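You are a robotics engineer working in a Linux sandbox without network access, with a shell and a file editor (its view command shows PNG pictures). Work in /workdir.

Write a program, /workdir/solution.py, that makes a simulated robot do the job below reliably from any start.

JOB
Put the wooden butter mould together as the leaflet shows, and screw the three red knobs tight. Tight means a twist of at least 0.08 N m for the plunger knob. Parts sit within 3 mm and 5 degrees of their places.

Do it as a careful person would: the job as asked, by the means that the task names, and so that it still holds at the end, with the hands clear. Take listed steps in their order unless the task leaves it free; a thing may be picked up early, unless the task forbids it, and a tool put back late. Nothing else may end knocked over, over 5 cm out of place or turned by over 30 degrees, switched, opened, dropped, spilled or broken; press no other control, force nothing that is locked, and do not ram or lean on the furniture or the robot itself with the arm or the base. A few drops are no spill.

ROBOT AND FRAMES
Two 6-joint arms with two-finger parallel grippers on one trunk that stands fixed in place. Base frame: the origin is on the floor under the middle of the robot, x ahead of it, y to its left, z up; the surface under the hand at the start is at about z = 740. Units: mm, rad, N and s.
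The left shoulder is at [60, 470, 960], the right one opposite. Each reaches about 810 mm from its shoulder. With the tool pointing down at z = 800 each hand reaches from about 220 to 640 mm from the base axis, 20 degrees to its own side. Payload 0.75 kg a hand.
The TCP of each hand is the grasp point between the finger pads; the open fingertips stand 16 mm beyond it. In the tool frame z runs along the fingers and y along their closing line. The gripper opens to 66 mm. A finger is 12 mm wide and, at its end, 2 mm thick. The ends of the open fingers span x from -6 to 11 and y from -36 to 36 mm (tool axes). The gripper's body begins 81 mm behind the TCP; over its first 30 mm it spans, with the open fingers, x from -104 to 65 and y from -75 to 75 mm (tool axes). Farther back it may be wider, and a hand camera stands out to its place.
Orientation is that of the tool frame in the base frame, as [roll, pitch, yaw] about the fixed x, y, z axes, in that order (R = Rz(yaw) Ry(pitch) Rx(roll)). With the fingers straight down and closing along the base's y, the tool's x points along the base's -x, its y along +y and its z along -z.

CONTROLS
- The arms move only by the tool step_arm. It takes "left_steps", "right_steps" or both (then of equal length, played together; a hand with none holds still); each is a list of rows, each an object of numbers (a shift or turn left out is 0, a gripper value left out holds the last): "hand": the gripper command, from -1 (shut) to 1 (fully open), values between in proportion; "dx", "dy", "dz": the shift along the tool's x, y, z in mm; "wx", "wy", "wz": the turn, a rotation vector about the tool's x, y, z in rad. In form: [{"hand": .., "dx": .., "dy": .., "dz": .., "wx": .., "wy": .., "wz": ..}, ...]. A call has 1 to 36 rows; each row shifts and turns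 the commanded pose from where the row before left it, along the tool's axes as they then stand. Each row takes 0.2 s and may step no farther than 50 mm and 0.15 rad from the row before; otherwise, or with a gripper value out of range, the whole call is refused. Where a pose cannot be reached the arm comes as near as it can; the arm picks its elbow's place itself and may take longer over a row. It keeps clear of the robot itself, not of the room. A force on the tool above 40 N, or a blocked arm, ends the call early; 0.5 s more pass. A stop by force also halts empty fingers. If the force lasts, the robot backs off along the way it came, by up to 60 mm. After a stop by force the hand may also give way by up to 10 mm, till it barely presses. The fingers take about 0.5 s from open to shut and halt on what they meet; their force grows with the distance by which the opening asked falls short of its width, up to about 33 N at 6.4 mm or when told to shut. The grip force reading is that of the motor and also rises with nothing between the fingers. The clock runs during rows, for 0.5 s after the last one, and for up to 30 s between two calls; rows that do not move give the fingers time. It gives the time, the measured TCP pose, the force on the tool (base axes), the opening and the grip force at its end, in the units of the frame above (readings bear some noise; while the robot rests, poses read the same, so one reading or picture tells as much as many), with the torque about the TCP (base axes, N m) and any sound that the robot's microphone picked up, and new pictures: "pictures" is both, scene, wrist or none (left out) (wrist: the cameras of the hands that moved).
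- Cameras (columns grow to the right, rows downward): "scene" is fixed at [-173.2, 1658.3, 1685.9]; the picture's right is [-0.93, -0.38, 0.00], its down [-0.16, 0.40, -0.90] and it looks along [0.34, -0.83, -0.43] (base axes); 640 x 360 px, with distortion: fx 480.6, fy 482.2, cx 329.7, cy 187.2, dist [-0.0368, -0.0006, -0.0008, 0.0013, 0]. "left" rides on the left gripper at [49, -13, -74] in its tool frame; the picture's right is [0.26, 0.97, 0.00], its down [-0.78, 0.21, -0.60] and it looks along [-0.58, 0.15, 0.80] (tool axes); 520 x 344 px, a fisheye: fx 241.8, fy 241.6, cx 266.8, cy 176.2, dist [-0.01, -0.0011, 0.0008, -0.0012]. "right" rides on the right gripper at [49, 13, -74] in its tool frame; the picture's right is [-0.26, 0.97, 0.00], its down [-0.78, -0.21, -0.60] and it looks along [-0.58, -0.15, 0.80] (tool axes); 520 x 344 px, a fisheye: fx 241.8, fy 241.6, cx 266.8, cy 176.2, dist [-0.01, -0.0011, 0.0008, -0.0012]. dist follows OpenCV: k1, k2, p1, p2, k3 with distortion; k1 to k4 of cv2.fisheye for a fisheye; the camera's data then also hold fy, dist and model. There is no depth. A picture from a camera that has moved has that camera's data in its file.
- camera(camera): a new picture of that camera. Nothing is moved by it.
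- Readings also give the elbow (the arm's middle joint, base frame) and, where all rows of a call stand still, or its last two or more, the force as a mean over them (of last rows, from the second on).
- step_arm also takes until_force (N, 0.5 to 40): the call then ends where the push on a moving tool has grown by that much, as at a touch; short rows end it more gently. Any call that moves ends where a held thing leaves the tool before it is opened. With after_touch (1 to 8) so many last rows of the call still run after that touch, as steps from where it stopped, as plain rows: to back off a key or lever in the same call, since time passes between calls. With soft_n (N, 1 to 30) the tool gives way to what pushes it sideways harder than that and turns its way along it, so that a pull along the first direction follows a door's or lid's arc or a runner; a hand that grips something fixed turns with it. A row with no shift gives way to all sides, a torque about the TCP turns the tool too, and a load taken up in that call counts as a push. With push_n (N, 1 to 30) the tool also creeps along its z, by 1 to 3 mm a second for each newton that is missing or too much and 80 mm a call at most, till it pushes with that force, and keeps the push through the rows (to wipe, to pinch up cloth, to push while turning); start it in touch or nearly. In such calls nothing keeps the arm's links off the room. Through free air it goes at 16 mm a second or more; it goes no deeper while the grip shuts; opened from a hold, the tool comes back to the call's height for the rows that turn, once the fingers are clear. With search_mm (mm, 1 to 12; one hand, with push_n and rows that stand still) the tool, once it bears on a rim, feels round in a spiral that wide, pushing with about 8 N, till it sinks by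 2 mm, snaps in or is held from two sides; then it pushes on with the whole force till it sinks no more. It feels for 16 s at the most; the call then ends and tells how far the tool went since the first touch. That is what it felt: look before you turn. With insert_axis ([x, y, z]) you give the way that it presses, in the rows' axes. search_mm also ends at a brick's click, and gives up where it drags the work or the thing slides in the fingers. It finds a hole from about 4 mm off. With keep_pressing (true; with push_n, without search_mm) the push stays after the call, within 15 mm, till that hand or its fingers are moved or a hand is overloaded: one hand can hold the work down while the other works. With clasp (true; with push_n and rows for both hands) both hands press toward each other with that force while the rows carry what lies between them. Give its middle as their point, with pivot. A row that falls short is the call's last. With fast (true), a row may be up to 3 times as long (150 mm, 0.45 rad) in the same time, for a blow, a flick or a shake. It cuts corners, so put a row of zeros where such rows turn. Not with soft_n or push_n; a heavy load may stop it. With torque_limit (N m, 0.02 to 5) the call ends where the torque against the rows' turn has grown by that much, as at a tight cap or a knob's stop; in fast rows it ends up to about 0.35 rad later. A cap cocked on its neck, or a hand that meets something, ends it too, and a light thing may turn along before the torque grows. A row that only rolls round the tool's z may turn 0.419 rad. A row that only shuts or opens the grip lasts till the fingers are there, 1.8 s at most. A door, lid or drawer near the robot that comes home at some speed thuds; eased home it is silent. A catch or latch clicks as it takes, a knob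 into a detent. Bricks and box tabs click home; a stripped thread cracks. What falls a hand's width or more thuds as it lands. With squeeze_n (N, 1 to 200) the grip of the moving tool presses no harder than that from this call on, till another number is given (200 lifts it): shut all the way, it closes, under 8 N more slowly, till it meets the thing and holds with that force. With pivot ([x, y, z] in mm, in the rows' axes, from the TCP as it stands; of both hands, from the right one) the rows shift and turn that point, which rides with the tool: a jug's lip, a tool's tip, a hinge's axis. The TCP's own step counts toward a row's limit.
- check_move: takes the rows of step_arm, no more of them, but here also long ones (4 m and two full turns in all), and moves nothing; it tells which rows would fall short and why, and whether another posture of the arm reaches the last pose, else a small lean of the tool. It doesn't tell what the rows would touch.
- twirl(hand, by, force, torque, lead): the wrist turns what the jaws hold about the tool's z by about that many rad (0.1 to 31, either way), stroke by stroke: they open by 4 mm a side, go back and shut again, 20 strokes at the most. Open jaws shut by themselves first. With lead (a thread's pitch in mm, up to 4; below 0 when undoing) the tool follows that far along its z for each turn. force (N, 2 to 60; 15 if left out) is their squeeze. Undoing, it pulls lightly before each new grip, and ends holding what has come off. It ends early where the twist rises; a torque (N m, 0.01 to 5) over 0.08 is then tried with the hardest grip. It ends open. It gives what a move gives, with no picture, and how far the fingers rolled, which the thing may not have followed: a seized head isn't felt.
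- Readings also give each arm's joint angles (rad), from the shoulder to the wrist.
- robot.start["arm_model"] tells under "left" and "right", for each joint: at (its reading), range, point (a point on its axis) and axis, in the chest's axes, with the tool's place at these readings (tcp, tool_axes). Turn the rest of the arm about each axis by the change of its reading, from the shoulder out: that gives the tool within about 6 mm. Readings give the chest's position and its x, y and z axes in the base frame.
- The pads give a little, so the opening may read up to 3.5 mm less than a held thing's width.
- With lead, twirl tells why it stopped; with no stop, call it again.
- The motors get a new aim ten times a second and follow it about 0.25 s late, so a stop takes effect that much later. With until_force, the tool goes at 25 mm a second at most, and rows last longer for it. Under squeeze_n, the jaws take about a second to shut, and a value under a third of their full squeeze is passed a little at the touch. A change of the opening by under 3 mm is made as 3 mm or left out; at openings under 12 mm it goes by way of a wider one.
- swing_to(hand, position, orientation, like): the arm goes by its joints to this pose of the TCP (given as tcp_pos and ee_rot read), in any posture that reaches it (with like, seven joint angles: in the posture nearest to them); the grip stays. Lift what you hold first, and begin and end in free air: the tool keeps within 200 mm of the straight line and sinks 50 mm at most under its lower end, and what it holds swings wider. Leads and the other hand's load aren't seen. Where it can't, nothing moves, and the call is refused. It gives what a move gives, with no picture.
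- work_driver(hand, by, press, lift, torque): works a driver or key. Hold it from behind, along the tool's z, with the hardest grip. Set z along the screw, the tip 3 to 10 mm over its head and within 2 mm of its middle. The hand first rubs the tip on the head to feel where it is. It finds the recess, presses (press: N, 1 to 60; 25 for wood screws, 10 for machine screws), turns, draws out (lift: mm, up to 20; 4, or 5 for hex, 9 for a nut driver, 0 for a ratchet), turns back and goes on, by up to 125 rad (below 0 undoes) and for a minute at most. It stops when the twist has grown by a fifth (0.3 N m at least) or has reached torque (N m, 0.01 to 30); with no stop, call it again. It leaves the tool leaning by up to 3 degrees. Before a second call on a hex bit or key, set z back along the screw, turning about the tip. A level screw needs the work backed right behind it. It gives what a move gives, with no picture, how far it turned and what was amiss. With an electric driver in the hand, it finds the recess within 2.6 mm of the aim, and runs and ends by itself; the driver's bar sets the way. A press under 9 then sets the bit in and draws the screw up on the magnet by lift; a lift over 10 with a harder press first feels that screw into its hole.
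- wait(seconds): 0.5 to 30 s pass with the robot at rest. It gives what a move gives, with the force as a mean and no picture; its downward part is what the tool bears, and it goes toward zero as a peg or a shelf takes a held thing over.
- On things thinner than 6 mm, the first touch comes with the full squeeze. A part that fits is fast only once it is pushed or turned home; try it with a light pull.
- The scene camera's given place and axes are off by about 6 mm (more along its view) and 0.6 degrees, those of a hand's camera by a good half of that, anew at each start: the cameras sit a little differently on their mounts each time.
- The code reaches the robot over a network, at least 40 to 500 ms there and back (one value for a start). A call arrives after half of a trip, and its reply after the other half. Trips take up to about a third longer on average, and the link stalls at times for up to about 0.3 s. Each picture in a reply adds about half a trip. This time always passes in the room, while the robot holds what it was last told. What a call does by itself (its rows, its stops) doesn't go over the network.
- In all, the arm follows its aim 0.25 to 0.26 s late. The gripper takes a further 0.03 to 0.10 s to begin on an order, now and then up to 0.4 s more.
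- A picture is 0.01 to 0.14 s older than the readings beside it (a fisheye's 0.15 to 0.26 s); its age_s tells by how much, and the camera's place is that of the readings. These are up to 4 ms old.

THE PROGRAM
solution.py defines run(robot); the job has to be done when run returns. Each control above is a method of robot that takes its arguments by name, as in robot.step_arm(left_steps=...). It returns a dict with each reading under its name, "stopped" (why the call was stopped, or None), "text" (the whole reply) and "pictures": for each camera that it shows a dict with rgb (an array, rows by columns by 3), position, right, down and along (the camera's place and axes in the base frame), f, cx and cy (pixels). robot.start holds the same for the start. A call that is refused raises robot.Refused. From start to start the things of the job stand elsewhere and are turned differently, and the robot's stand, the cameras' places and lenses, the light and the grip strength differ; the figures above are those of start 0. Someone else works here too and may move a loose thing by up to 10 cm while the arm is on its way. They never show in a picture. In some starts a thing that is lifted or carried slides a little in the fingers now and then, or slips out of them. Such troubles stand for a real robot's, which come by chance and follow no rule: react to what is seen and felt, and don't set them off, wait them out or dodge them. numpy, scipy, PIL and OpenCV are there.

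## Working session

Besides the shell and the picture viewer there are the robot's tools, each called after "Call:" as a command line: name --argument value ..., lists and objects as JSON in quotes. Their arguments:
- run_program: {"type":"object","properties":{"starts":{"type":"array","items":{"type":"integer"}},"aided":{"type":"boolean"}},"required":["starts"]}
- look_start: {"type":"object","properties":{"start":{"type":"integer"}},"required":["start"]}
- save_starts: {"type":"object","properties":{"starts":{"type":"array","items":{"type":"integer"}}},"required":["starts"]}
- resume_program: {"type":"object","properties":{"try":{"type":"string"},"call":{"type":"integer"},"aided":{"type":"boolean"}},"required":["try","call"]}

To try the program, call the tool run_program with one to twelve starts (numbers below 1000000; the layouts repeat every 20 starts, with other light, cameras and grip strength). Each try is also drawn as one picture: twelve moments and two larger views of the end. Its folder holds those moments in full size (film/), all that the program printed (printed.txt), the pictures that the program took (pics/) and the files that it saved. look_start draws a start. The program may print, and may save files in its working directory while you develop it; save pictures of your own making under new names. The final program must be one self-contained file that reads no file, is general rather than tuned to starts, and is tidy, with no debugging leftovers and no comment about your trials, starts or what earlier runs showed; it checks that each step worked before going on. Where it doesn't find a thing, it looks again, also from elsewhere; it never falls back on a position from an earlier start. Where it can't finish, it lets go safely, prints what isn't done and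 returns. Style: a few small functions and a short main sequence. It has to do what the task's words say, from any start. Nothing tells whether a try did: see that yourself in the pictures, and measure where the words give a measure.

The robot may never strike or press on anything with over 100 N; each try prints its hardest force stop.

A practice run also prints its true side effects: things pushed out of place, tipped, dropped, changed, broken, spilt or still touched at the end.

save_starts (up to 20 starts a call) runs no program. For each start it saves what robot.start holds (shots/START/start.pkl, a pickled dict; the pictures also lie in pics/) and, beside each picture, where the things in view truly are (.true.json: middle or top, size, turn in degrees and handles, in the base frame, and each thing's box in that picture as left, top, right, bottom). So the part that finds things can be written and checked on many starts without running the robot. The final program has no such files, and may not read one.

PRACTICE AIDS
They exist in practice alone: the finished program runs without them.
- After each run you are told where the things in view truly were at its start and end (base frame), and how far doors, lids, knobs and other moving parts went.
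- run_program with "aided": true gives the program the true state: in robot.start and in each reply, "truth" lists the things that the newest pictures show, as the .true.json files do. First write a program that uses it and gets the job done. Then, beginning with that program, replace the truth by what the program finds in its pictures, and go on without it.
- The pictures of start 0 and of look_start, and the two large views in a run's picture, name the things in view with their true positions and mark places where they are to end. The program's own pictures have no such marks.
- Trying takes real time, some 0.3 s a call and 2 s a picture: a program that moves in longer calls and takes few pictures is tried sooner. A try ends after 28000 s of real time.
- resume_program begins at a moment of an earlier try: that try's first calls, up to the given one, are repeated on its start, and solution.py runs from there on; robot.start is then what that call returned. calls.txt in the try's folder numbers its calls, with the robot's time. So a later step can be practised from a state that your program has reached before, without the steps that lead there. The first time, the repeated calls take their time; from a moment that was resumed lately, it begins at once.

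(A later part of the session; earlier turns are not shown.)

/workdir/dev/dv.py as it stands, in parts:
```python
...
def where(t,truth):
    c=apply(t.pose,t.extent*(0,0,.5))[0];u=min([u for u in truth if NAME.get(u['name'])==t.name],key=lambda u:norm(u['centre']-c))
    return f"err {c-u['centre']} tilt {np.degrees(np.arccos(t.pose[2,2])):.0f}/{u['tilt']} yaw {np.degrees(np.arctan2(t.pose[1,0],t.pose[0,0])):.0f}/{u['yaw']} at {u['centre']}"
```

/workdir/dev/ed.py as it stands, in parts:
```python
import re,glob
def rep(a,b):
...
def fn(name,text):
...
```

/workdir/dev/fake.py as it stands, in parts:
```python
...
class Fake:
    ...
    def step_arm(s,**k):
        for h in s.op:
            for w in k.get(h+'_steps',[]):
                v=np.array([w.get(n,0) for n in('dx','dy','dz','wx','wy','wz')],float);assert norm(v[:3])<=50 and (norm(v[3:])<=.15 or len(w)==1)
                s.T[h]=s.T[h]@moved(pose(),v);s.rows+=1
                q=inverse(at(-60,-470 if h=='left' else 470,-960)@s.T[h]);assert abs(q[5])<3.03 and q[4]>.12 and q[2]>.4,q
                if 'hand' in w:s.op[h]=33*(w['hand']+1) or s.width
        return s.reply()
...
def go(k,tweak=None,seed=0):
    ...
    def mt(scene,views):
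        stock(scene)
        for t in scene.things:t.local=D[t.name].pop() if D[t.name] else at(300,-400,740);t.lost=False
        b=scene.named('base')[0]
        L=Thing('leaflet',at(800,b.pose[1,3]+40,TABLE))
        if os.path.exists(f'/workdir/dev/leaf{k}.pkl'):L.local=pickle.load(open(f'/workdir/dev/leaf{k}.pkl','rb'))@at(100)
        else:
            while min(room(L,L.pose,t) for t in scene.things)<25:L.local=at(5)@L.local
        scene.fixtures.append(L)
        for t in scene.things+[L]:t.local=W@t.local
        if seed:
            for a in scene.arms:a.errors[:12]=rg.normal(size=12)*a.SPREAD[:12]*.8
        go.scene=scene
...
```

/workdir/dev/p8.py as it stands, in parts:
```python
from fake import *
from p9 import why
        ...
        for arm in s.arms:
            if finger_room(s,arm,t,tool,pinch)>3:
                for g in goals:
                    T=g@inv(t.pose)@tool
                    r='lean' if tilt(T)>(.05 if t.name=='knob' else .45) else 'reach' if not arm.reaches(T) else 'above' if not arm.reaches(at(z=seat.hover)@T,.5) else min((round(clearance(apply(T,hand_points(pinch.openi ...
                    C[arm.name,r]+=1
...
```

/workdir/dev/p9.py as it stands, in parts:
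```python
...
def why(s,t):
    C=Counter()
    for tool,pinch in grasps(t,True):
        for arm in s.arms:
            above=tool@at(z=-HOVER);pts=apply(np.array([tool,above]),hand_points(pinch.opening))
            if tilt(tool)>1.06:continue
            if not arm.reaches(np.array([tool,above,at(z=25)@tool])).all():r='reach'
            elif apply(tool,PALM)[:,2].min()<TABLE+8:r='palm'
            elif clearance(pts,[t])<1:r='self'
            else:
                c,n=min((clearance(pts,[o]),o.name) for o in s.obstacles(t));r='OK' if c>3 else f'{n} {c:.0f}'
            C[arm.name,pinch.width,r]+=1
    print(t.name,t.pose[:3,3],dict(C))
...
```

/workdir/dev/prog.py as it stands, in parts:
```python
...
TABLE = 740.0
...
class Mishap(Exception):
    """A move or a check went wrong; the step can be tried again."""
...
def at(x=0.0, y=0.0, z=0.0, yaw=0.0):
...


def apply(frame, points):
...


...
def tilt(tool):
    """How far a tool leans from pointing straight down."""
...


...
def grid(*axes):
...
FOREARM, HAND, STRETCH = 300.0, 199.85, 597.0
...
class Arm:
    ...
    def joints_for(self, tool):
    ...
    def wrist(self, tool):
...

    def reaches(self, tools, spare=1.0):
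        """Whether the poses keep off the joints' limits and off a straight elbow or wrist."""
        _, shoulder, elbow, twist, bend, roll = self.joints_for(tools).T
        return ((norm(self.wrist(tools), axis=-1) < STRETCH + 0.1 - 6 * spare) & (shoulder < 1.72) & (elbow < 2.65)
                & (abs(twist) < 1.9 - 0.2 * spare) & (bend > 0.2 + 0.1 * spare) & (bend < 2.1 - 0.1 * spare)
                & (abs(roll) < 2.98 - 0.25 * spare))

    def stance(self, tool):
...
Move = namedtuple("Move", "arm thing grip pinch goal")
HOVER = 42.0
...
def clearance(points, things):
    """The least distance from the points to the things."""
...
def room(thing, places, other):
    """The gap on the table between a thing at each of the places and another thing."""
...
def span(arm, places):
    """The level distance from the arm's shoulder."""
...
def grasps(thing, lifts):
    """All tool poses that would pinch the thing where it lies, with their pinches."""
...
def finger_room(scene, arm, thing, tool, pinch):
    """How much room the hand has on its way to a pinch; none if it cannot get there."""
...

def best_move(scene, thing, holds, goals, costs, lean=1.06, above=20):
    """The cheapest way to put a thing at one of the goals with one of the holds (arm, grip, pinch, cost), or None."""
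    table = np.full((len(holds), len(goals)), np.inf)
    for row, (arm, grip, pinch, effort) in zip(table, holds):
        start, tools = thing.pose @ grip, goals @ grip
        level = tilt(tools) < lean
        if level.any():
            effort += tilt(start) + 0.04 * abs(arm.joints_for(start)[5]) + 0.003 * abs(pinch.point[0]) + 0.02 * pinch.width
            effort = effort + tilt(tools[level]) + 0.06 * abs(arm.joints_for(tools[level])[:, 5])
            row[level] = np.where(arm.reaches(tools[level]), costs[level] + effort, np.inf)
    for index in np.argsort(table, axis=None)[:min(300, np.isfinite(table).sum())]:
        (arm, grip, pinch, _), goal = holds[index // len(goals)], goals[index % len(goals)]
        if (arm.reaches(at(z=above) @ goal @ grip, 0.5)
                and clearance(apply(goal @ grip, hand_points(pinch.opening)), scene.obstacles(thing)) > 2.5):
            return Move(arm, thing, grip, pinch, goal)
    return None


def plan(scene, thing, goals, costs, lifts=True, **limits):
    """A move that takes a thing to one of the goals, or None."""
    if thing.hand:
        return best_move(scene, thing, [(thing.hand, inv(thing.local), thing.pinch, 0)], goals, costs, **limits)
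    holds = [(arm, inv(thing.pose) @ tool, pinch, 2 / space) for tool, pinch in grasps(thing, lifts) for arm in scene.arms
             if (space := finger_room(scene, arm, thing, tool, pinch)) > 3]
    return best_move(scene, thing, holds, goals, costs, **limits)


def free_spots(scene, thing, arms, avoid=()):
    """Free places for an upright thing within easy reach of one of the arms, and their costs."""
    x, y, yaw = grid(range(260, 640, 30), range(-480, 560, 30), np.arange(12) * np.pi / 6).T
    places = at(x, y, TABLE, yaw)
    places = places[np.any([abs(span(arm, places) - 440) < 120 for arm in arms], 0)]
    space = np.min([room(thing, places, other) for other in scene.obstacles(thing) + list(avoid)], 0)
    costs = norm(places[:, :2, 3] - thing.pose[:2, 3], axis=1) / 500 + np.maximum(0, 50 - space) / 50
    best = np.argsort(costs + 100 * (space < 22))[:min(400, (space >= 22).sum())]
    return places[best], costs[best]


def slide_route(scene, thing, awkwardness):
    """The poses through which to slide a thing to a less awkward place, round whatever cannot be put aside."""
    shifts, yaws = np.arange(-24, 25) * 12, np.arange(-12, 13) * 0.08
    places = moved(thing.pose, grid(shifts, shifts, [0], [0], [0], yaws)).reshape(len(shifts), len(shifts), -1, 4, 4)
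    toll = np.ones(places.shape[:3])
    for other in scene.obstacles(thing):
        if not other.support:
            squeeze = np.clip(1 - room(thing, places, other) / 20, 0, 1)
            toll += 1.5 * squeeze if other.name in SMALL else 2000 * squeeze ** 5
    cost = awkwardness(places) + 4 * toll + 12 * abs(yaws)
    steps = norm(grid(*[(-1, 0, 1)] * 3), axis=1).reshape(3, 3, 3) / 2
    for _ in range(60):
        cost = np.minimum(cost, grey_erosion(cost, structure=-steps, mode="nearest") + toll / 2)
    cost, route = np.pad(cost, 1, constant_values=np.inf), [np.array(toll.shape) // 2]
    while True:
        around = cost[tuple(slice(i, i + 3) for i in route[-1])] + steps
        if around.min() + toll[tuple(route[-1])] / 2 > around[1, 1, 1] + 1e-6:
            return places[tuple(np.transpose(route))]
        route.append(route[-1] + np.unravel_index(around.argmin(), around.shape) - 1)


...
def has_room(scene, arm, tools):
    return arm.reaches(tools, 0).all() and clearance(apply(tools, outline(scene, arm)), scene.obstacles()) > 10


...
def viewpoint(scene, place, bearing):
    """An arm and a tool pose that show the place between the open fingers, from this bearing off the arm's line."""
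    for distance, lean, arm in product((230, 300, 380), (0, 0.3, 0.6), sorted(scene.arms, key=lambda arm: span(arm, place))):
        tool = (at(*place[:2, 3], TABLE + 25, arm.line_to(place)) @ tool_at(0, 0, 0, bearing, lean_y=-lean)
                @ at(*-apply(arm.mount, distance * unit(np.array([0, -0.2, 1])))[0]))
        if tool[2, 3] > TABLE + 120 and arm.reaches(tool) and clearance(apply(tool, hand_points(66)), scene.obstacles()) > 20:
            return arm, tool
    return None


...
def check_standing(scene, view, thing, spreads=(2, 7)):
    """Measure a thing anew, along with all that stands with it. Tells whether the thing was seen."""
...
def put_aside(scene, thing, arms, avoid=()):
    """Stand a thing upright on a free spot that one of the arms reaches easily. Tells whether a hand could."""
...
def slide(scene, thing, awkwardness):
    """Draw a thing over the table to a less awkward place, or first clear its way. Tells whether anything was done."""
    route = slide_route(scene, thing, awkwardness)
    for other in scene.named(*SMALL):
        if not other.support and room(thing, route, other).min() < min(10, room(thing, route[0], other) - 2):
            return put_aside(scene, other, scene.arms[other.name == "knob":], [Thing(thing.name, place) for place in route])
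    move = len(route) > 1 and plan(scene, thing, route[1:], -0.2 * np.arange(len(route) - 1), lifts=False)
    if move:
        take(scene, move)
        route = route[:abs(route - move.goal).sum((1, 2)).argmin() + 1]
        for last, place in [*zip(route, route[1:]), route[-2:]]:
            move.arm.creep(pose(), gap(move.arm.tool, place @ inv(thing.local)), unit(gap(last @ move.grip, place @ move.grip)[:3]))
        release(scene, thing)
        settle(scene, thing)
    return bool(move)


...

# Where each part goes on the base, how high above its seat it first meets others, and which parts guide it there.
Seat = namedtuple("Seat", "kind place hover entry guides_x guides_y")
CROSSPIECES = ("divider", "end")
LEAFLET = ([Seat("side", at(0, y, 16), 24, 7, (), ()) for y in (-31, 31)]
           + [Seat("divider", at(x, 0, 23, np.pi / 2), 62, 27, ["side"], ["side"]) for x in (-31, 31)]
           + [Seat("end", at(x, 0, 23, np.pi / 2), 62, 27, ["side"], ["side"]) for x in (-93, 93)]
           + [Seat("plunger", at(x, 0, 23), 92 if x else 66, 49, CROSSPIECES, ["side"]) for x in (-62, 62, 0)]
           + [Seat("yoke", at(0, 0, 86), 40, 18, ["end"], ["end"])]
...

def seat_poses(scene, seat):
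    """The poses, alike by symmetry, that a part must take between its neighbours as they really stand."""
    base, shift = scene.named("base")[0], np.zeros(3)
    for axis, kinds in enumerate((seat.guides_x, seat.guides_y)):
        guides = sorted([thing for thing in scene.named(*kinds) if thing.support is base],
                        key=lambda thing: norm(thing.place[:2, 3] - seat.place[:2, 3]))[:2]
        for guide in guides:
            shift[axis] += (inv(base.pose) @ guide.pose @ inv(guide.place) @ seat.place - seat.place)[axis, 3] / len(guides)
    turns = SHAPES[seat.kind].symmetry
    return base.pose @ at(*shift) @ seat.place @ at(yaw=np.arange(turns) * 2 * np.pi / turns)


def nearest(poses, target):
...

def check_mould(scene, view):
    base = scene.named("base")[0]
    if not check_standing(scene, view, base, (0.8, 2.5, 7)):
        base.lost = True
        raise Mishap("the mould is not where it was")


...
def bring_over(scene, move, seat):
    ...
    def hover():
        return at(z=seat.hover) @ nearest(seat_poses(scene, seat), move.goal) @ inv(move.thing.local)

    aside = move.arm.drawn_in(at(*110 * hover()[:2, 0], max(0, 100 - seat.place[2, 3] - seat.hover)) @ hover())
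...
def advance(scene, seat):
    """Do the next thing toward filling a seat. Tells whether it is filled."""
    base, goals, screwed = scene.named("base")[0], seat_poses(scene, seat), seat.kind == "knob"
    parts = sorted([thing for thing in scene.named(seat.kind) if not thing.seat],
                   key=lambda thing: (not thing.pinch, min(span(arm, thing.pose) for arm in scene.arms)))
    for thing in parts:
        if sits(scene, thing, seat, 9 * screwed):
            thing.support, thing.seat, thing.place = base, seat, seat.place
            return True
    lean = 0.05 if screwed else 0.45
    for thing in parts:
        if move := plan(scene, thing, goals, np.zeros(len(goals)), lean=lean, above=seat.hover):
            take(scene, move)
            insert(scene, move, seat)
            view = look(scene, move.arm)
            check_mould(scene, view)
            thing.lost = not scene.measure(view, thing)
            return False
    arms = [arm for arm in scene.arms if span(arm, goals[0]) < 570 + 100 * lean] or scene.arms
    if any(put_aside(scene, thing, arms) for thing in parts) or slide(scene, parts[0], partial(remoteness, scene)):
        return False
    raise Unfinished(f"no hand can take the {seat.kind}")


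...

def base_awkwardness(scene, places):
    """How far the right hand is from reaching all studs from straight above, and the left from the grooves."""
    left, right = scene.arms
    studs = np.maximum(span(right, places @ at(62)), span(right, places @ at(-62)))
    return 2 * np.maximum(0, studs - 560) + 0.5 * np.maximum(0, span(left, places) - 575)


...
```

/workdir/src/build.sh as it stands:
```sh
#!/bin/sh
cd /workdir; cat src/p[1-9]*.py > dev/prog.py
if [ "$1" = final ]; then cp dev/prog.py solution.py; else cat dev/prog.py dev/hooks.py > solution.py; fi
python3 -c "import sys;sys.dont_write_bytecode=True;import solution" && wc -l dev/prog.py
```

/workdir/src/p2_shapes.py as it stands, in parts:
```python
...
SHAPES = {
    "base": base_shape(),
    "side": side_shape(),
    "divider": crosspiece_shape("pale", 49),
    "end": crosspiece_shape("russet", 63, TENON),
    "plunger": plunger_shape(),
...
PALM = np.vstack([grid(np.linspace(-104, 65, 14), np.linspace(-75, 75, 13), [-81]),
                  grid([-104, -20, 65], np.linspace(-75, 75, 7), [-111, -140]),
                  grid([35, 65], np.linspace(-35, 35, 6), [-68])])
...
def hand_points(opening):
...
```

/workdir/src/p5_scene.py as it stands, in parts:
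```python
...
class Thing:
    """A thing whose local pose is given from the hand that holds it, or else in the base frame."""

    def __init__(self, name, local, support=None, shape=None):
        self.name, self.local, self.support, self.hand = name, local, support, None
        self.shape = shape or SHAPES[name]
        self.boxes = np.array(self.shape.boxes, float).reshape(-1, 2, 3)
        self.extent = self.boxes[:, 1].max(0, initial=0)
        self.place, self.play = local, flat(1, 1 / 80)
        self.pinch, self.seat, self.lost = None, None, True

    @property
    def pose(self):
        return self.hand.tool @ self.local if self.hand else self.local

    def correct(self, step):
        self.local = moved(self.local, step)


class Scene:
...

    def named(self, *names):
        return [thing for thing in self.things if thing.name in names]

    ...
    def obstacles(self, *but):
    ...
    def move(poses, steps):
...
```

```bash
cd /workdir/src; PYTHONPATH=../dev python3 - <<'E'
from ed import *
rep('''def seat_poses(scene, seat):
    """The poses, alike by symmetry, that a part must take between its neighbours as they really stand."""''','''def places_of(seat):
    """The places on the base that are alike by the part's symmetry."""
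    return seat.place @ at(yaw=np.linspace(0, 2 * np.pi, SHAPES[seat.kind].symmetry, endpoint=False))


def seat_poses(scene, seat):
    """The poses that a part may take between its neighbours as they really stand."""''')
rep('''    turns = SHAPES[seat.kind].symmetry
    return base.pose @ at(*shift) @ seat.place @ at(yaw=np.arange(turns) * 2 * np.pi / turns)''','''    return base.pose @ at(*shift) @ places_of(seat)''')
rep('''            thing.support, thing.seat, thing.place = base, seat, seat.place''','''            thing.support, thing.seat, thing.place = base, seat, nearest(places_of(seat), inv(base.pose) @ thing.pose)''')
E
./build.sh; cd ../dev; cat > fk.sh <<'E'
#!/bin/bash
cd /workdir/dev; printf '%s\n' "$@" | xargs -P2 -n2 python3 fake.py 2>&1 | sort -n | cut -c1-300
E
chmod +x fk.sh; ./fk.sh {0..19}
```

```text
1553 dev/prog.py
0 0 14 295 1782 baL0~(309,-44,0) siL0 siL5 diR0 diR0 enR5 enR5 plL0 plL30_ plL15 plL55_ plL0 yoL20~ yoL0 knR0 knR0 knR40_ knR0 OK
1 0 11 267 1612 baL0~(332,-20,27) siL0 siL0 diR0 diR0 enR0 enR10 plL20 plL20 plL25 yoL20~ yoL0 knR0 knR0 knR45_ knR0 OK
2 0 10 187 1225 baL0~(341,-28,0) siL0 siL5 diR0 diR0 enR0 enR0 plL10 plR0 plL25 yoR10~ !Stopped, as no hand can take the yoke. Not done: fit the nex
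3 0 16 308 1960 baL0~(309,-41,36) siL5 siL0 diR0 diR10 enR20 enR30_ enR5 plL15 plL0 plL35_ plL0 yoL10~ yoL0 knR0 knR5_ knR0 knL45_ knL0 OK
4 0 13 275 1592 baL0~(344,-19,0) siL0 siL0 diR0 diR0 enR0 enR0 plL0 plL35_ plL15 plR50_ plR0 yoL0 knR0 knR5_ knR0 knR10_ knR0 OK
5 0 12 262 1573 baL0~(338,-36,22) siL0 siL25 diR0 diR0 enR5 enR5 plL10 plL0 plL20 yoR30~ yoL10 knR0 knR0 knR0 OK
6 0 14 265 1461 baR0~(332,-31,-4) siL10 siL0 diR0 diR0 enR0 enR0 plL0 plL10 plL15 knR0_ yoR25~ yoR0 knR0 knR0 knR0 OK
7 0 8 244 1503 baL0~(288,-23,0) siL0 siL0 diR0 diR0 enR5 enR0 plL0 plL10 plL25 yoL0 knR0 knR0 knR15_ knR0 OK
8 0 13 272 1689 plL0_ knR0_ baL0~(286,-24,0) siL0 siL0 diR0 diR0 enR0 enR15 plL10 plL5 plL20 yoL15 knR0 knR0 knL40_ knL0 OK
9 0 14 290 1698 plL0_ baL0~(317,-37,0) siL0 siL0 diR0 diR0 enR5 enR5 plL0 plL20 plL20 yoL25~ yoL0 knR0 knR0 knR30_ knR0 OK
10 0 13 272 1596 baR0~(313,-33,0) siL0 siL0 diR0 diR0 enR0 enR5 plL15 plL30_ plL0 plL45_ plR0 yoR25 knR0 knR0 knR30_ knR0 OK
11 0 13 270 1580 baR0~(339,-37,0) siL0 siL20 diR0 diR0 enR5 enR5 plR0 plL10 plL20 yoL35~ yoL0 knR0 knR0 knR15_ knR0 OK
12 0 16 302 1789 plL0_ knR0_ baL0~(310,-35,0) siL0 siL0 diR0 diR0 enR5 enR10 plL0 plL15 plL35_ plL0 yoL15~ yoL0 knR0 knR0 knR0 OK
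13 0 13 286 1586 baL0~(332,-20,45) siL0 siL0 diR0 diR0 enR0 enR0 plL10 plL5 plL45_ plL0 yoL25~ yoL0 knR0 knR0 knR5_ knR0 OK
14 0 9 249 1491 baL0~(331,-11,0) siL0 siL0 diR0 diR0 enR0 enR0 plL5 plL5 plL30_ plL0 yoL0 knR0 knR0 knR35_ knR0 OK
15 0 13 278 1704 plL0_ baL0~(283,-22,0) siL0 siL0 diR0 diR0 enR15 enR25 plL0 plL10 plL15 yoL30~ yoL0 knR0 knR0 knR0 OK
16 0 15 289 1699 knR0_ baL0~(300,-31,0) siL0 siL0 diR0 diR0 enR5 enR0 plL0 plL15 plL25 yoL25~ yoL0 knR0 knR0 knR5_ knR0 OK
17 0 15 292 1779 baL0~(294,-25,0) siL0 siL0 diR0 diR0 enR5 enR0 plL0 plL15 plL15 yoL30~ yoL5~ yoL0 knR0 knR5_ knR0 knR20_ knR0 OK
18 0 17 308 1835 plL0_ knR0_ baL0~(331,-37,13) siL0 siL0 diR0 diR5 enR15 enR30_ enR0 plL0 plR15 plL0 yoL15~ yoL0 knR0 knR0 knR0 OK
19 0 10 262 1616 knR0_ baL0~(334,-23,0) siL0 siL0 diR0 diR10 enR20 enR35_ enR0 plL0 plL15 plL15 yoL45_ yoL0 knR0 knR0 knR0 OK
```

```bash
cd /workdir/dev; python3 p8.py 2 | cut -c1-600; ./fk.sh {100..119} {200..219} | grep -v 'OK$'
```

```text
2 0 9 187 1225 baL0~(341,-28,0) siL0 siL5 diR0 diR0 enR0 enR0 plL10 plR0 plL25 yoR10~ !Stopped, as no hand can take the yoke. Not done: fit the nex
base [341.   -28.   740.     0.     0.     3.12] goal [341. -28. 826.] [np.float64(571.8080719106816), np.float64(523.7608196943179)]
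yoke [ 623.88 -388.12  740.  ] {('left', 44, 'reach'): 50, ('right', 44, 'palm'): 6, ('right', 44, 'knob 0'): 5, ('right', 44, 'knob -0'): 5, ('right', 44, 'knob -1'): 16, ('right', 44, 'reach'): 18}
[ 623.88 -388.12  740.      0.      0.      1.5 ] [np.float64(1026.8044478104541), np.float64(569.7962592062815)]
Counter()
0 2 7 161 1022 baL0~(310,-47,-4) siL0 siL10 diR0 diR0 enR5 enR5 plL0 plL35_ plL15 !Stopped, as no hand can take the plunger. Not done: fit the 
2 2 9 195 1159 baL5~(330,-19,0) siL0 siL5 diR0 diR0 enR0 enR0 plL10 plR0 plL30_ plL0 yoR10~ !Stopped, as no hand can take the yoke. Not done: fit the nex
3 1 15 278 1804 baL0~(322,-47,22) siL20 siL0 diR0 diR10 enR20 enR30_ enR5 plL15 plL0 plL35_ plL5 yoL10~ yoL5 knR0 knR5_ knR0 !Stopped, as no hand can take the knob. Not done: fit the nex
3 2 13 278 1789 baL0~(311,-44,32) siL10 siL0 diR0 diR5 enR15 enR30_ enR5 plL15 plL5 plL35_ plL0 yoL10~ yoL0 knR0 knR5_ knR0 !Stopped, as no hand can take the knob. Not done: fit the nex
13 1 11 203 1129 baL0~(333,-26,50) siL0 siL5 diR0 diR0 enR0 enR0 plL10 plL5 plL45_ plL0 yoL25~ !Stopped, as no hand can take the yoke. Not done: fit the nex
```

```bash
cd /workdir/dev; (python3 p8.py 200; python3 p8.py 103) > /tmp/a.txt & (python3 p8.py 203; python3 p8.py 113) >/tmp/b.txt; wait; cat /tmp/a.txt /tmp/b.txt | cut -c1-600
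```

```text
0 2 9 161 1022 baL0~(310,-47,-4) siL0 siL10 diR0 diR0 enR5 enR5 plL0 plL35_ plL15 !Stopped, as no hand can take the plunger. Not done: fit the 
base [310.45 -47.39 740.    -0.    -0.    -2.09] goal [310.45 -47.39 763.  ] [np.float64(574.8210438369214), np.float64(491.2508775898838)]
plunger [778.6  232.53 740.  ] {('left', 16, 'reach'): 600, ('right', 16, 'reach'): 600}
[778.6  232.53 740.     0.     0.     2.26] [np.float64(756.8228267150816), np.float64(1004.9556371952532)]
Counter()
3 1 13 278 1804 baL0~(322,-47,22) siL20 siL0 diR0 diR10 enR20 enR30_ enR5 plL15 plL0 plL35_ plL5 yoL10~ yoL5 knR0 knR5_ knR0 !Stopped, as no hand can take the knob. Not done: fit the nex
base [322.2  -47.75 740.     0.     0.     0.91] goal [322.2  -47.75 842.  ] [np.float64(580.3561768676881), np.float64(497.0394555699923)]
knob [699.48 126.41 740.  ] {('left', 29.5, 'reach'): 587, ('right', 29.5, 'reach'): 600, ('left', 29.5, 'palm'): 10, ('left', 29.5, 'OK'): 3}
[699.48 126.41 740.     0.     0.     1.77] [np.float64(725.9377953036756), np.float64(874.429879264122)]
Counter({('left', 'lean'): 36})
3 2 15 278 1789 baL0~(311,-44,32) siL10 siL0 diR0 diR5 enR15 enR30_ enR5 plL15 plL5 plL35_ plL0 yoL10~ yoL0 knR0 knR5_ knR0 !Stopped, as no hand can take the knob. Not done: fit the nex
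base [311.22 -44.54 740.     0.     0.     1.06] goal [311.22 -44.54 842.  ] [np.float64(572.5920001574602), np.float64(494.09061165615145)]
knob [699.87 115.01 740.  ] {('left', 29.5, 'reach'): 594, ('right', 29.5, 'reach'): 600, ('left', 29.5, 'palm'): 6}
[699.87 115.01 740.     0.     0.     1.76] [np.float64(731.7450323158312), np.float64(866.9940374397338)]
Counter()
13 1 10 203 1129 baL0~(333,-26,50) siL0 siL5 diR0 diR0 enR0 enR0 plL10 plL5 plL45_ plL0 yoL25~ !Stopped, as no hand can take the yoke. Not done: fit the nex
base [333.76 -26.99 740.    -0.    -0.    -3.13] goal [333.76 -26.99 826.  ] [np.float64(567.3995373335357), np.float64(520.7678862338093)]
yoke [578.66 237.23 740.  ] {('left', 44, 'palm'): 6, ('right', 44, 'reach'): 50, ('left', 44, 'long rack -3'): 2, ('left', 44, 'long rack -2'): 4, ('left', 44, 'long rack -1'): 8, ('left', 44, 'long rack -0'): 3, ('left', 44, 'long rack 0'): 6, ('left', 44, 'reach'): 20, ('left', 44, 'long rack -10'): 1}
[578.66 237.23 740.    -0.    -0.    -1.71] [np.float64(568.4975064939572), np.float64(877.0290393086607)]
Counter()
```

```bash
cd /workdir/src; PYTHONPATH=../dev python3 - <<'E'
from ed import *
rep('''    def reaches(self, tools, spare=1.0):
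        """Whether the poses keep off the joints' limits and off a straight elbow or wrist."""
        _, shoulder, elbow, twist, bend, roll = self.joints_for(tools).T
        return ((norm(self.wrist(tools), axis=-1) < STRETCH + 0.1 - 6 * spare) & (shoulder < 1.72) & (elbow < 2.65)
                & (abs(twist) < 1.9 - 0.2 * spare) & (bend > 0.2 + 0.1 * spare) & (bend < 2.1 - 0.1 * spare)
                & (abs(roll) < 2.98 - 0.25 * spare))
''','''    def leeway(self, tools):
        """How far the poses keep off the joints' limits and a straight elbow or wrist: 0 is barely, 1 is amply."""
        _, shoulder, elbow, twist, bend, roll = self.joints_for(tools).T
        return np.min([(STRETCH + 0.1 - norm(self.wrist(tools), axis=-1)) / 6, (1.74 - shoulder) / 0.02, (2.67 - elbow) / 0.02,
                       (1.9 - abs(twist)) / 0.2, (bend - 0.12) / 0.18, (2.1 - bend) / 0.1, (2.98 - abs(roll)) / 0.25], 0)
''')
fn('finger_room','''def grasp_cost(scene, arm, thing, tool, pinch):
    """How awkward it is for a hand to get to a pinch; infinite if it cannot."""
    way = np.array([tool, tool @ at(z=-HOVER), at(z=25) @ tool])
    leeway = arm.leeway(way)
    if tilt(tool) > 1.06 or min(leeway - (0.25, 0, 0)) < 0 or apply(tool, PALM)[:, 2].min() < TABLE + 8:
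        return np.inf
    points = apply(way[:2], hand_points(pinch.opening))
    if clearance(points, [thing]) < 1 or (space := clearance(points, scene.obstacles(thing))) < 3:
        return np.inf
    return (2 / space + max(0, 1 - min(leeway)) + tilt(tool) + 0.04 * abs(arm.joints_for(tool)[5])
            + 0.003 * abs(pinch.point[0]) + 0.02 * pinch.width)
''')
fn('best_move','''def best_move(scene, thing, holds, goals, costs, lean=1.06, above=20):
    """The cheapest way to put a thing at one of the goals with one of the holds (arm, grip, pinch, cost), or None."""
    table = np.full((len(holds), len(goals)), np.inf)
    for row, (arm, grip, _, effort) in zip(table, holds):
        level = tilt(goals @ grip) < lean
        if len(tools := goals[level] @ grip):
            effort = effort + tilt(tools) + 0.06 * abs(arm.joints_for(tools)[:, 5])
            row[level] = np.where(arm.leeway(tools) > 1, costs[level] + effort, np.inf)
    for index in np.argsort(table, axis=None)[:min(300, np.isfinite(table).sum())]:
        (arm, grip, pinch, _), goal = holds[index // len(goals)], goals[index % len(goals)]
        if (arm.leeway(at(z=above) @ goal @ grip) > 0.5
                and clearance(apply(goal @ grip, hand_points(pinch.opening)), scene.obstacles(thing)) > 2.5):
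            return Move(arm, thing, grip, pinch, goal)
    return None
''')
rep('''    holds = [(arm, inv(thing.pose) @ tool, pinch, 2 / space) for tool, pinch in grasps(thing, lifts) for arm in scene.arms
             if (space := finger_room(scene, arm, thing, tool, pinch)) > 3]''','''    holds = [(arm, inv(thing.pose) @ tool, pinch, cost) for tool, pinch in grasps(thing, lifts) for arm in scene.arms
             if (cost := grasp_cost(scene, arm, thing, tool, pinch)) < np.inf]''')
rep("return arm.reaches(tools, 0).all() and","return arm.leeway(tools).min() > 0 and")
rep("and arm.reaches(tool) and","and arm.leeway(tool) > 1 and")
fn('room','''def room(half, places, other):
    """The gap on the table between a thing with these half sizes, at each of the places, and another thing."""
    corners = apply(other.pose, grid(*np.transpose([other.extent * (-1, -1, 0), other.extent])))
    hull = corners[cv2.convexHull(np.float32(corners[:, :2]), returnPoints=False).ravel()]
    outline = np.vstack([np.linspace(a, b, int(norm(b - a) / 20) + 2) for a, b in zip(hull, np.roll(hull, 1, 0))])
    back, least = inv(places)[..., :2, :], np.inf
    for x, y, _ in outline:
        beyond = abs(back[..., 0] * x + back[..., 1] * y + back[..., 3]) - half[:2]
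        least = np.minimum(least, np.maximum(beyond[..., 0], beyond[..., 1]))
    return least
''')
rep("[room(thing, places, other) for other","[room(thing.extent, places, other) for other")
rep("1 - room(thing, places, other) / 20","1 - room(thing.extent, places, other) / 20")
rep('''        if not other.support and room(thing, route, other).min() < min(10, room(thing, route[0], other) - 2):''','''        gaps = room(thing.extent, route, other)
        if not other.support and min(gaps) < min(10, gaps[0] - 2):''')
fn('remoteness','''def part_awkwardness(scene, thing, places):
    """How far a part is out of easy reach, and how much other things crowd the fingers at its middle."""
    space = np.min([room((25, 55), places, other) for other in scene.obstacles(thing)], 0)
    return 2 * np.maximum(0, np.min([span(arm, places) for arm in scene.arms], 0) - 570) + 2 * np.maximum(0, -space)
''')
rep('''    if any(put_aside(scene, thing, arms) for thing in parts) or slide(scene, parts[0], partial(remoteness, scene)):
        return False
''','''    if any(put_aside(scene, thing, arms) for thing in parts) or any(make_way(scene, thing) for thing in parts):
        return False
''')
rep('''def base_awkwardness(''','''def make_way(scene, thing):
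    """Slide a part that no hand can take, or put aside what crowds it. Tells whether anything was done."""
    crowd = [other for other in scene.things if other is not thing and not other.support
             and room(thing.extent, thing.pose, other) < 45]
    return (slide(scene, thing, partial(part_awkwardness, scene, thing))
            or any(put_aside(scene, other, scene.arms, [other]) for other in crowd))


def base_awkwardness(''')
rep('''Seat = namedtuple("Seat", "kind place hover entry guides_x guides_y")''','''Seat = namedtuple("Seat", "kind place hover entry guides_x guides_y inset", defaults=((), (), 0))''')
rep('''at(0, y, 16), 24, 7, (), ())''','''at(0, y, 16), 24, 7)''')
rep('''92 if x else 66, 49, CROSSPIECES, ["side"])''','''70, 49, CROSSPIECES, ["side"], 0.14)''')
rep('''        return at(z=seat.hover) @ nearest(seat_poses(scene, seat), move.goal) @ inv(move.thing.local)
''','''        goal = nearest(seat_poses(scene, seat), move.goal)
        return at(*seat.inset * (scene.base.pose - goal)[:2, 3], seat.hover) @ goal @ inv(move.thing.local)
''')
rep('''    def named(self, *names):''','''    @property
    def base(self):
        return self.named("base")[0]

    def named(self, *names):''')
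E
grep -n 'named("base")' *.py
```

```text
p5_scene.py:55:        return self.named("base")[0]
p8_job.py:23:    base, shift = scene.named("base")[0], np.zeros(3)
p8_job.py:44:    base = scene.named("base")[0]
p8_job.py:96:    scene.named("base")[0].lost = True
p8_job.py:154:    base, goals, screwed = scene.named("base")[0], seat_poses(scene, seat), seat.kind == "knob"
p8_job.py:199:    base = scene.named("base")[0]
```

```bash
cd /workdir/src; PYTHONPATH=../dev python3 - <<'E'
from ed import *
rep('''    base, shift = scene.named("base")[0], np.zeros(3)''','''    base, shift = scene.base, np.zeros(3)''')
fn('check_mould','''def check_mould(scene, view):
    if not check_standing(scene, view, scene.base, (0.8, 2.5, 7)):
        scene.base.lost = True
        raise Mishap("the mould is not where it was")
''')
rep('''    scene.named("base")[0].lost = True''','''    scene.base.lost = True''')
rep('''screwed = scene.named("base")[0],''','''screwed = scene.base,''')
rep('''    base = scene.named("base")[0]
    return base_awkwardness(scene, base.pose) < 20 or not slide(scene, base, partial''','''    return base_awkwardness(scene, scene.base.pose) < 20 or not slide(scene, scene.base, partial''')
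rep('''# Where each part goes on the base, how high above its seat it first meets others, and which parts guide it there.
''','''# Where each part goes on the base, how high above that it hovers and first meets others, which parts guide it,
# and by what share it hovers nearer the base's middle.
''')
E
./build.sh; cd ../dev; sed -i 's/not arm.reaches(np.array(\[tool,above,at(z=25)@tool\])).all()/min(arm.leeway(np.array([tool,above,at(z=25)@tool]))-(.25,0,0))<0/' p9.py; sed -i 's/finger_room(s,arm,t,tool,pinch)>3/grasp_cost(s,arm,t,tool,pinch)<np.inf/; s/not arm.reaches(T)/arm.leeway(T)<1/; s/not arm.reaches(at(z=seat.hover)@T,.5)/arm.leeway(at(z=seat.hover)@T)<.5/' p8.py; sed -i 's/room(L,L.pose,t)/room(L.extent,L.pose,t)/; s/q\[4\]>.12/q[4]>.08/' fake.py; ./fk.sh {0..19} {100..119} {200..219} > /tmp/a.txt; grep -v 'OK$' /tmp/a.txt; grep -E '^(0|2|3|13) ' /tmp/a.txt
```

```text
1567 dev/prog.py
3 1 18 281 1816 baL0~(322,-47,22) siL20 siL0 diR0 diR10 enR20 enR30_ enR5 plL10 plL0 plL35_ plL5 yoL10~ yoL5 knR0 knR5_ knR0 !Stopped, as no hand can take the knob. Not done: fit the nex
0 0 14 296 1795 baL0~(309,-44,0) siL0 siL5 diR0 diR0 enR5 enR5 plL0 plL30_ plL15 plL55_ plL0 yoL20~ yoL0 knR0 knR0 knR40_ knR0 OK
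0 1 16 296 1814 baL0~(310,-38,0) siL0 siL5 diR0 diR0 enR10 enR5 plL0 plL30_ plL15 plL55_ plL0 yoL20~ yoL0 knR0 knR0 knR40_ knR0 OK
0 2 16 297 1843 baL0~(310,-47,-4) siL0 siL10 diR0 diR0 enR5 enR5 plL0 plL35_ plL15 plL60_ plL0 yoL25~ yoL0 knR0 knR0 knR40_ knR0 OK
2 0 13 272 1627 baL0~(341,-28,0) siL0 siL5 diR0 diR0 enR0 enR0 plL10 plR0 plL25 yoR10~ yoR0 knR0 knR0 knR25_ knR0 OK
2 1 15 270 1589 baL0~(330,-22,0) siL0 siL5 diR0 diR0 enR0 enR0 plL10 plR0 plL25 yoR10~ yoR0 knR0 knR0 knR25_ knR0 OK
2 2 14 271 1562 baL5~(330,-19,0) siL0 siL5 diR0 diR0 enR0 enR0 plL10 plR0 plL25 yoR10~ yoR0 knR0 knR0 knR25_ knR0 OK
3 0 16 310 1932 baL0~(309,-41,36) siL5 siL0 diR0 diR10 enR20 enR30_ enR5 plL10 plL0 plL35_ plL0 yoL5~ yoL0 knR0 knR5_ knR0 knL45_ knL0 OK
3 1 18 281 1816 baL0~(322,-47,22) siL20 siL0 diR0 diR10 enR20 enR30_ enR5 plL10 plL0 plL35_ plL5 yoL10~ yoL5 knR0 knR5_ knR0 !Stopped, as no hand can take the knob. Not done: fit the nex
3 2 12 300 1971 baL0~(311,-44,32) siL10 siL0 diR0 diR5 enR15 enR30_ enR5 plL15 plL5 plL35_ plL0 yoL10~ yoL0 knR0 knR0 knL50_ knL0 OK
13 0 15 280 1590 baL0~(332,-20,45) siL0 siL0 diR0 diR0 enR0 enR0 plL10 plL5 plL45_ plL0 yoL25~ yoL0 knR0 knR0 knR5_ knR0 OK
13 1 16 282 1582 baL0~(333,-26,50) siL0 siL5 diR0 diR0 enR0 enR0 plL10 plL5 plL45_ plL0 yoL25~ yoL0 knR0 knR0 knR5_ knR0 OK
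13 2 14 279 1625 baL0~(333,-23,45) siL0 siL5 diR0 diR0 enR0 enR0 plL10 plL5 plL45_ plL0 yoL30~ yoL0 knR0 knR0 knR5_ knR0 OK
```

```bash
cd /workdir/src; PYTHONPATH=../dev python3 - <<'E'
from ed import *
fn('free_spots','''def free_spots(scene, thing, arms, avoid=()):
    """Free places for an upright thing, and their costs, which are low within easy reach of one of the arms."""
    x, y, yaw = grid(range(260, 640, 30), range(-480, 560, 30), np.arange(12) * np.pi / 6).T
    places = at(x, y, TABLE, yaw)
    remote = np.min([abs(span(arm, places) - 440) - 100 for arm in arms], 0).clip(0)
    space = np.min([room(thing.extent, places, other) for other in scene.obstacles(thing) + list(avoid)], 0)
    costs = norm(places[:, :2, 3] - thing.pose[:2, 3], axis=1) / 500 + (50 - space).clip(0) / 50 + remote / 30
    free = (space > 22) & (remote < 150)
    return places[free], costs[free]
''')
E
./build.sh; cd ../dev; ./fk.sh 103 {300..319} {400..419} > /tmp/a.txt; grep -v 'OK$' /tmp/a.txt; echo; grep -E '^[0-9]+ (1|3) ' /tmp/a.txt
```

```text
1567 dev/prog.py
0 3 12 162 1041 baL0~(308,-47,0) siL0 siL5 diR0 diR0 enR5 enR5 plL0 plL35_ plR0 !Stopped, as no hand can take the plunger. Not done: fit the 

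0 3 12 162 1041 baL0~(308,-47,0) siL0 siL5 diR0 diR0 enR5 enR5 plL0 plL35_ plR0 !Stopped, as no hand can take the plunger. Not done: fit the 
1 3 14 281 1743 baL0~(343,0,-13) siL0 siL0 diR0 diR0 enR0 enR10 plL20 plL20 plL25 yoL30~ yoL0 knR0 knR5_ knR0 knR45_ knR0 OK
2 3 20 280 1643 baL5~(341,-30,0) siL0 siL10 diR0 diR0 enR0 enR0 plL10 plR0 plL25 knR0_ yoR15~ yoR0 knR0 knR0 knR25_ knR0 OK
3 1 20 326 2107 baL0~(322,-47,22) siL20 siL0 diR0 diR10 enR20 enR30_ enR5 plL10 plL0 plL35_ plL5 yoL10~ yoL5 knR0 knR5_ knR0 knL45_ knR5_ knR0 OK
3 3 19 310 1961 baL0~(308,-43,36) siL5 siL0 diR0 diR10 enR20 enR30_ enR5 plL15 plL5 plL35_ plL0 yoL10~ yoL0 knR0 knR5_ knR0 knL50_ knL0 OK
4 3 12 276 1613 baL0~(356,-22,0) siL5 siL0 diR0 diR0 enR0 enR0 plL0 plL40_ plR0 plR50_ plR0 yoL0 knR0 knR5_ knR0 knR10_ knR0 OK
5 3 13 263 1553 baL0~(337,-27,9) siL0 siL5 diR0 diR0 enR0 enR10 plL10 plL0 plL25 yoR30~ yoL15 knR0 knR0 knR0 OK
6 3 12 258 1419 baR0~(332,-33,-4) siL10 siL0 diR0 diR0 enR0 enR0 plL0 plL10 plL15 yoR25~ yoR0 knR0 knR0 knR0 OK
7 3 12 257 1553 baL0~(299,-26,0) siL0 siL0 diR0 diR0 enR5 enR0 plL0 plL10 plL30_ plL0 yoL5 knR0 knR0 knR15_ knR0 OK
8 3 15 258 1605 plL0_ baL0~(297,-27,0) siL0 siL0 diR0 diR0 enR0 enR15 plL10 plL10 plL20 yoL25 knR0 knR0 knL45_ knL0 OK
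9 3 19 296 1699 plL0_ baL5~(329,-39,0) siL0 siL0 diR0 diR0 enR5 enR10 plL0 plL20 plL20 yoL30~ yoL0 knR0 knR0 knR30_ knR0 OK
10 3 14 274 1695 baR0~(325,-36,0) siL0 siL0 diR0 diR0 enR0 enR5 plL15 plL30_ plL0 plL50_ plL0 yoR25 knR0 knR0 knR30_ knR0 OK
11 3 21 277 1615 plL0_ baR0~(339,-28,-9) siL0 siL5 diR0 diR0 enR0 enR10 plL10 plL15 plL25 yoR20~ yoR0 knR0 knR0 knR20_ knR0 OK
12 3 22 304 1790 plL0_ knR0_ baL0~(321,-37,0) siL0 siL0 diR0 diR0 enR5 enR15 plL0 plL15 plL40_ plL0 yoL25~ yoL0 knR0 knR0 knR0 OK
13 3 17 285 1734 baL0~(343,-11,32) siL0 siL0 diR0 diR0 enR0 enR0 plL10 plL10 plL45_ plL0 yoL30~ yoL0 knR0 knR0 knR10_ knR0 OK
14 3 9 251 1454 baL0~(343,-26,0) siL0 siL5 diR0 diR0 enR0 enR0 plL10 plL10 plL35_ plL0 yoL0 knR0 knR0 knR40_ knR0 OK
15 3 16 278 1706 plL0_ baL5~(295,-24,0) siL0 siL0 diR0 diR0 enR15 enR25 plL0 plL10 plL20 yoL35~ yoL25 knR0 knR0 knR0 OK
16 3 19 292 1700 knR0_ baL5~(311,-33,0) siL0 siL0 diR0 diR0 enR5 enR0 plL0 plL15 plL25 yoL25~ yoL0 knR0 knR0 knR5_ knR0 OK
17 3 11 270 1721 baL0~(305,-28,0) siL0 siL0 diR0 diR0 enR5 enR0 plL5 plL15 plL20 yoR50_ yoL0 knR0 knR5_ knR0 knR25_ knR0 OK
18 3 31 333 1881 plL0_ knR0_ plL0_ baL5~(330,-39,13) siL0 siL0 diR0 diR5 enR20 enR30_ enR0 plL0 plL20 plL0 yoL20~ yoL0 knR0 knR0 knR5_ knR0 OK
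19 3 17 278 1708 knR0_ baL0~(333,-26,0) siL5 siL0 diR0 diR15 enR20 enR35_ enR0 plL5 plL15 plL20 yoL15~ yoL0 knR0 knR0 knR0 OK
```

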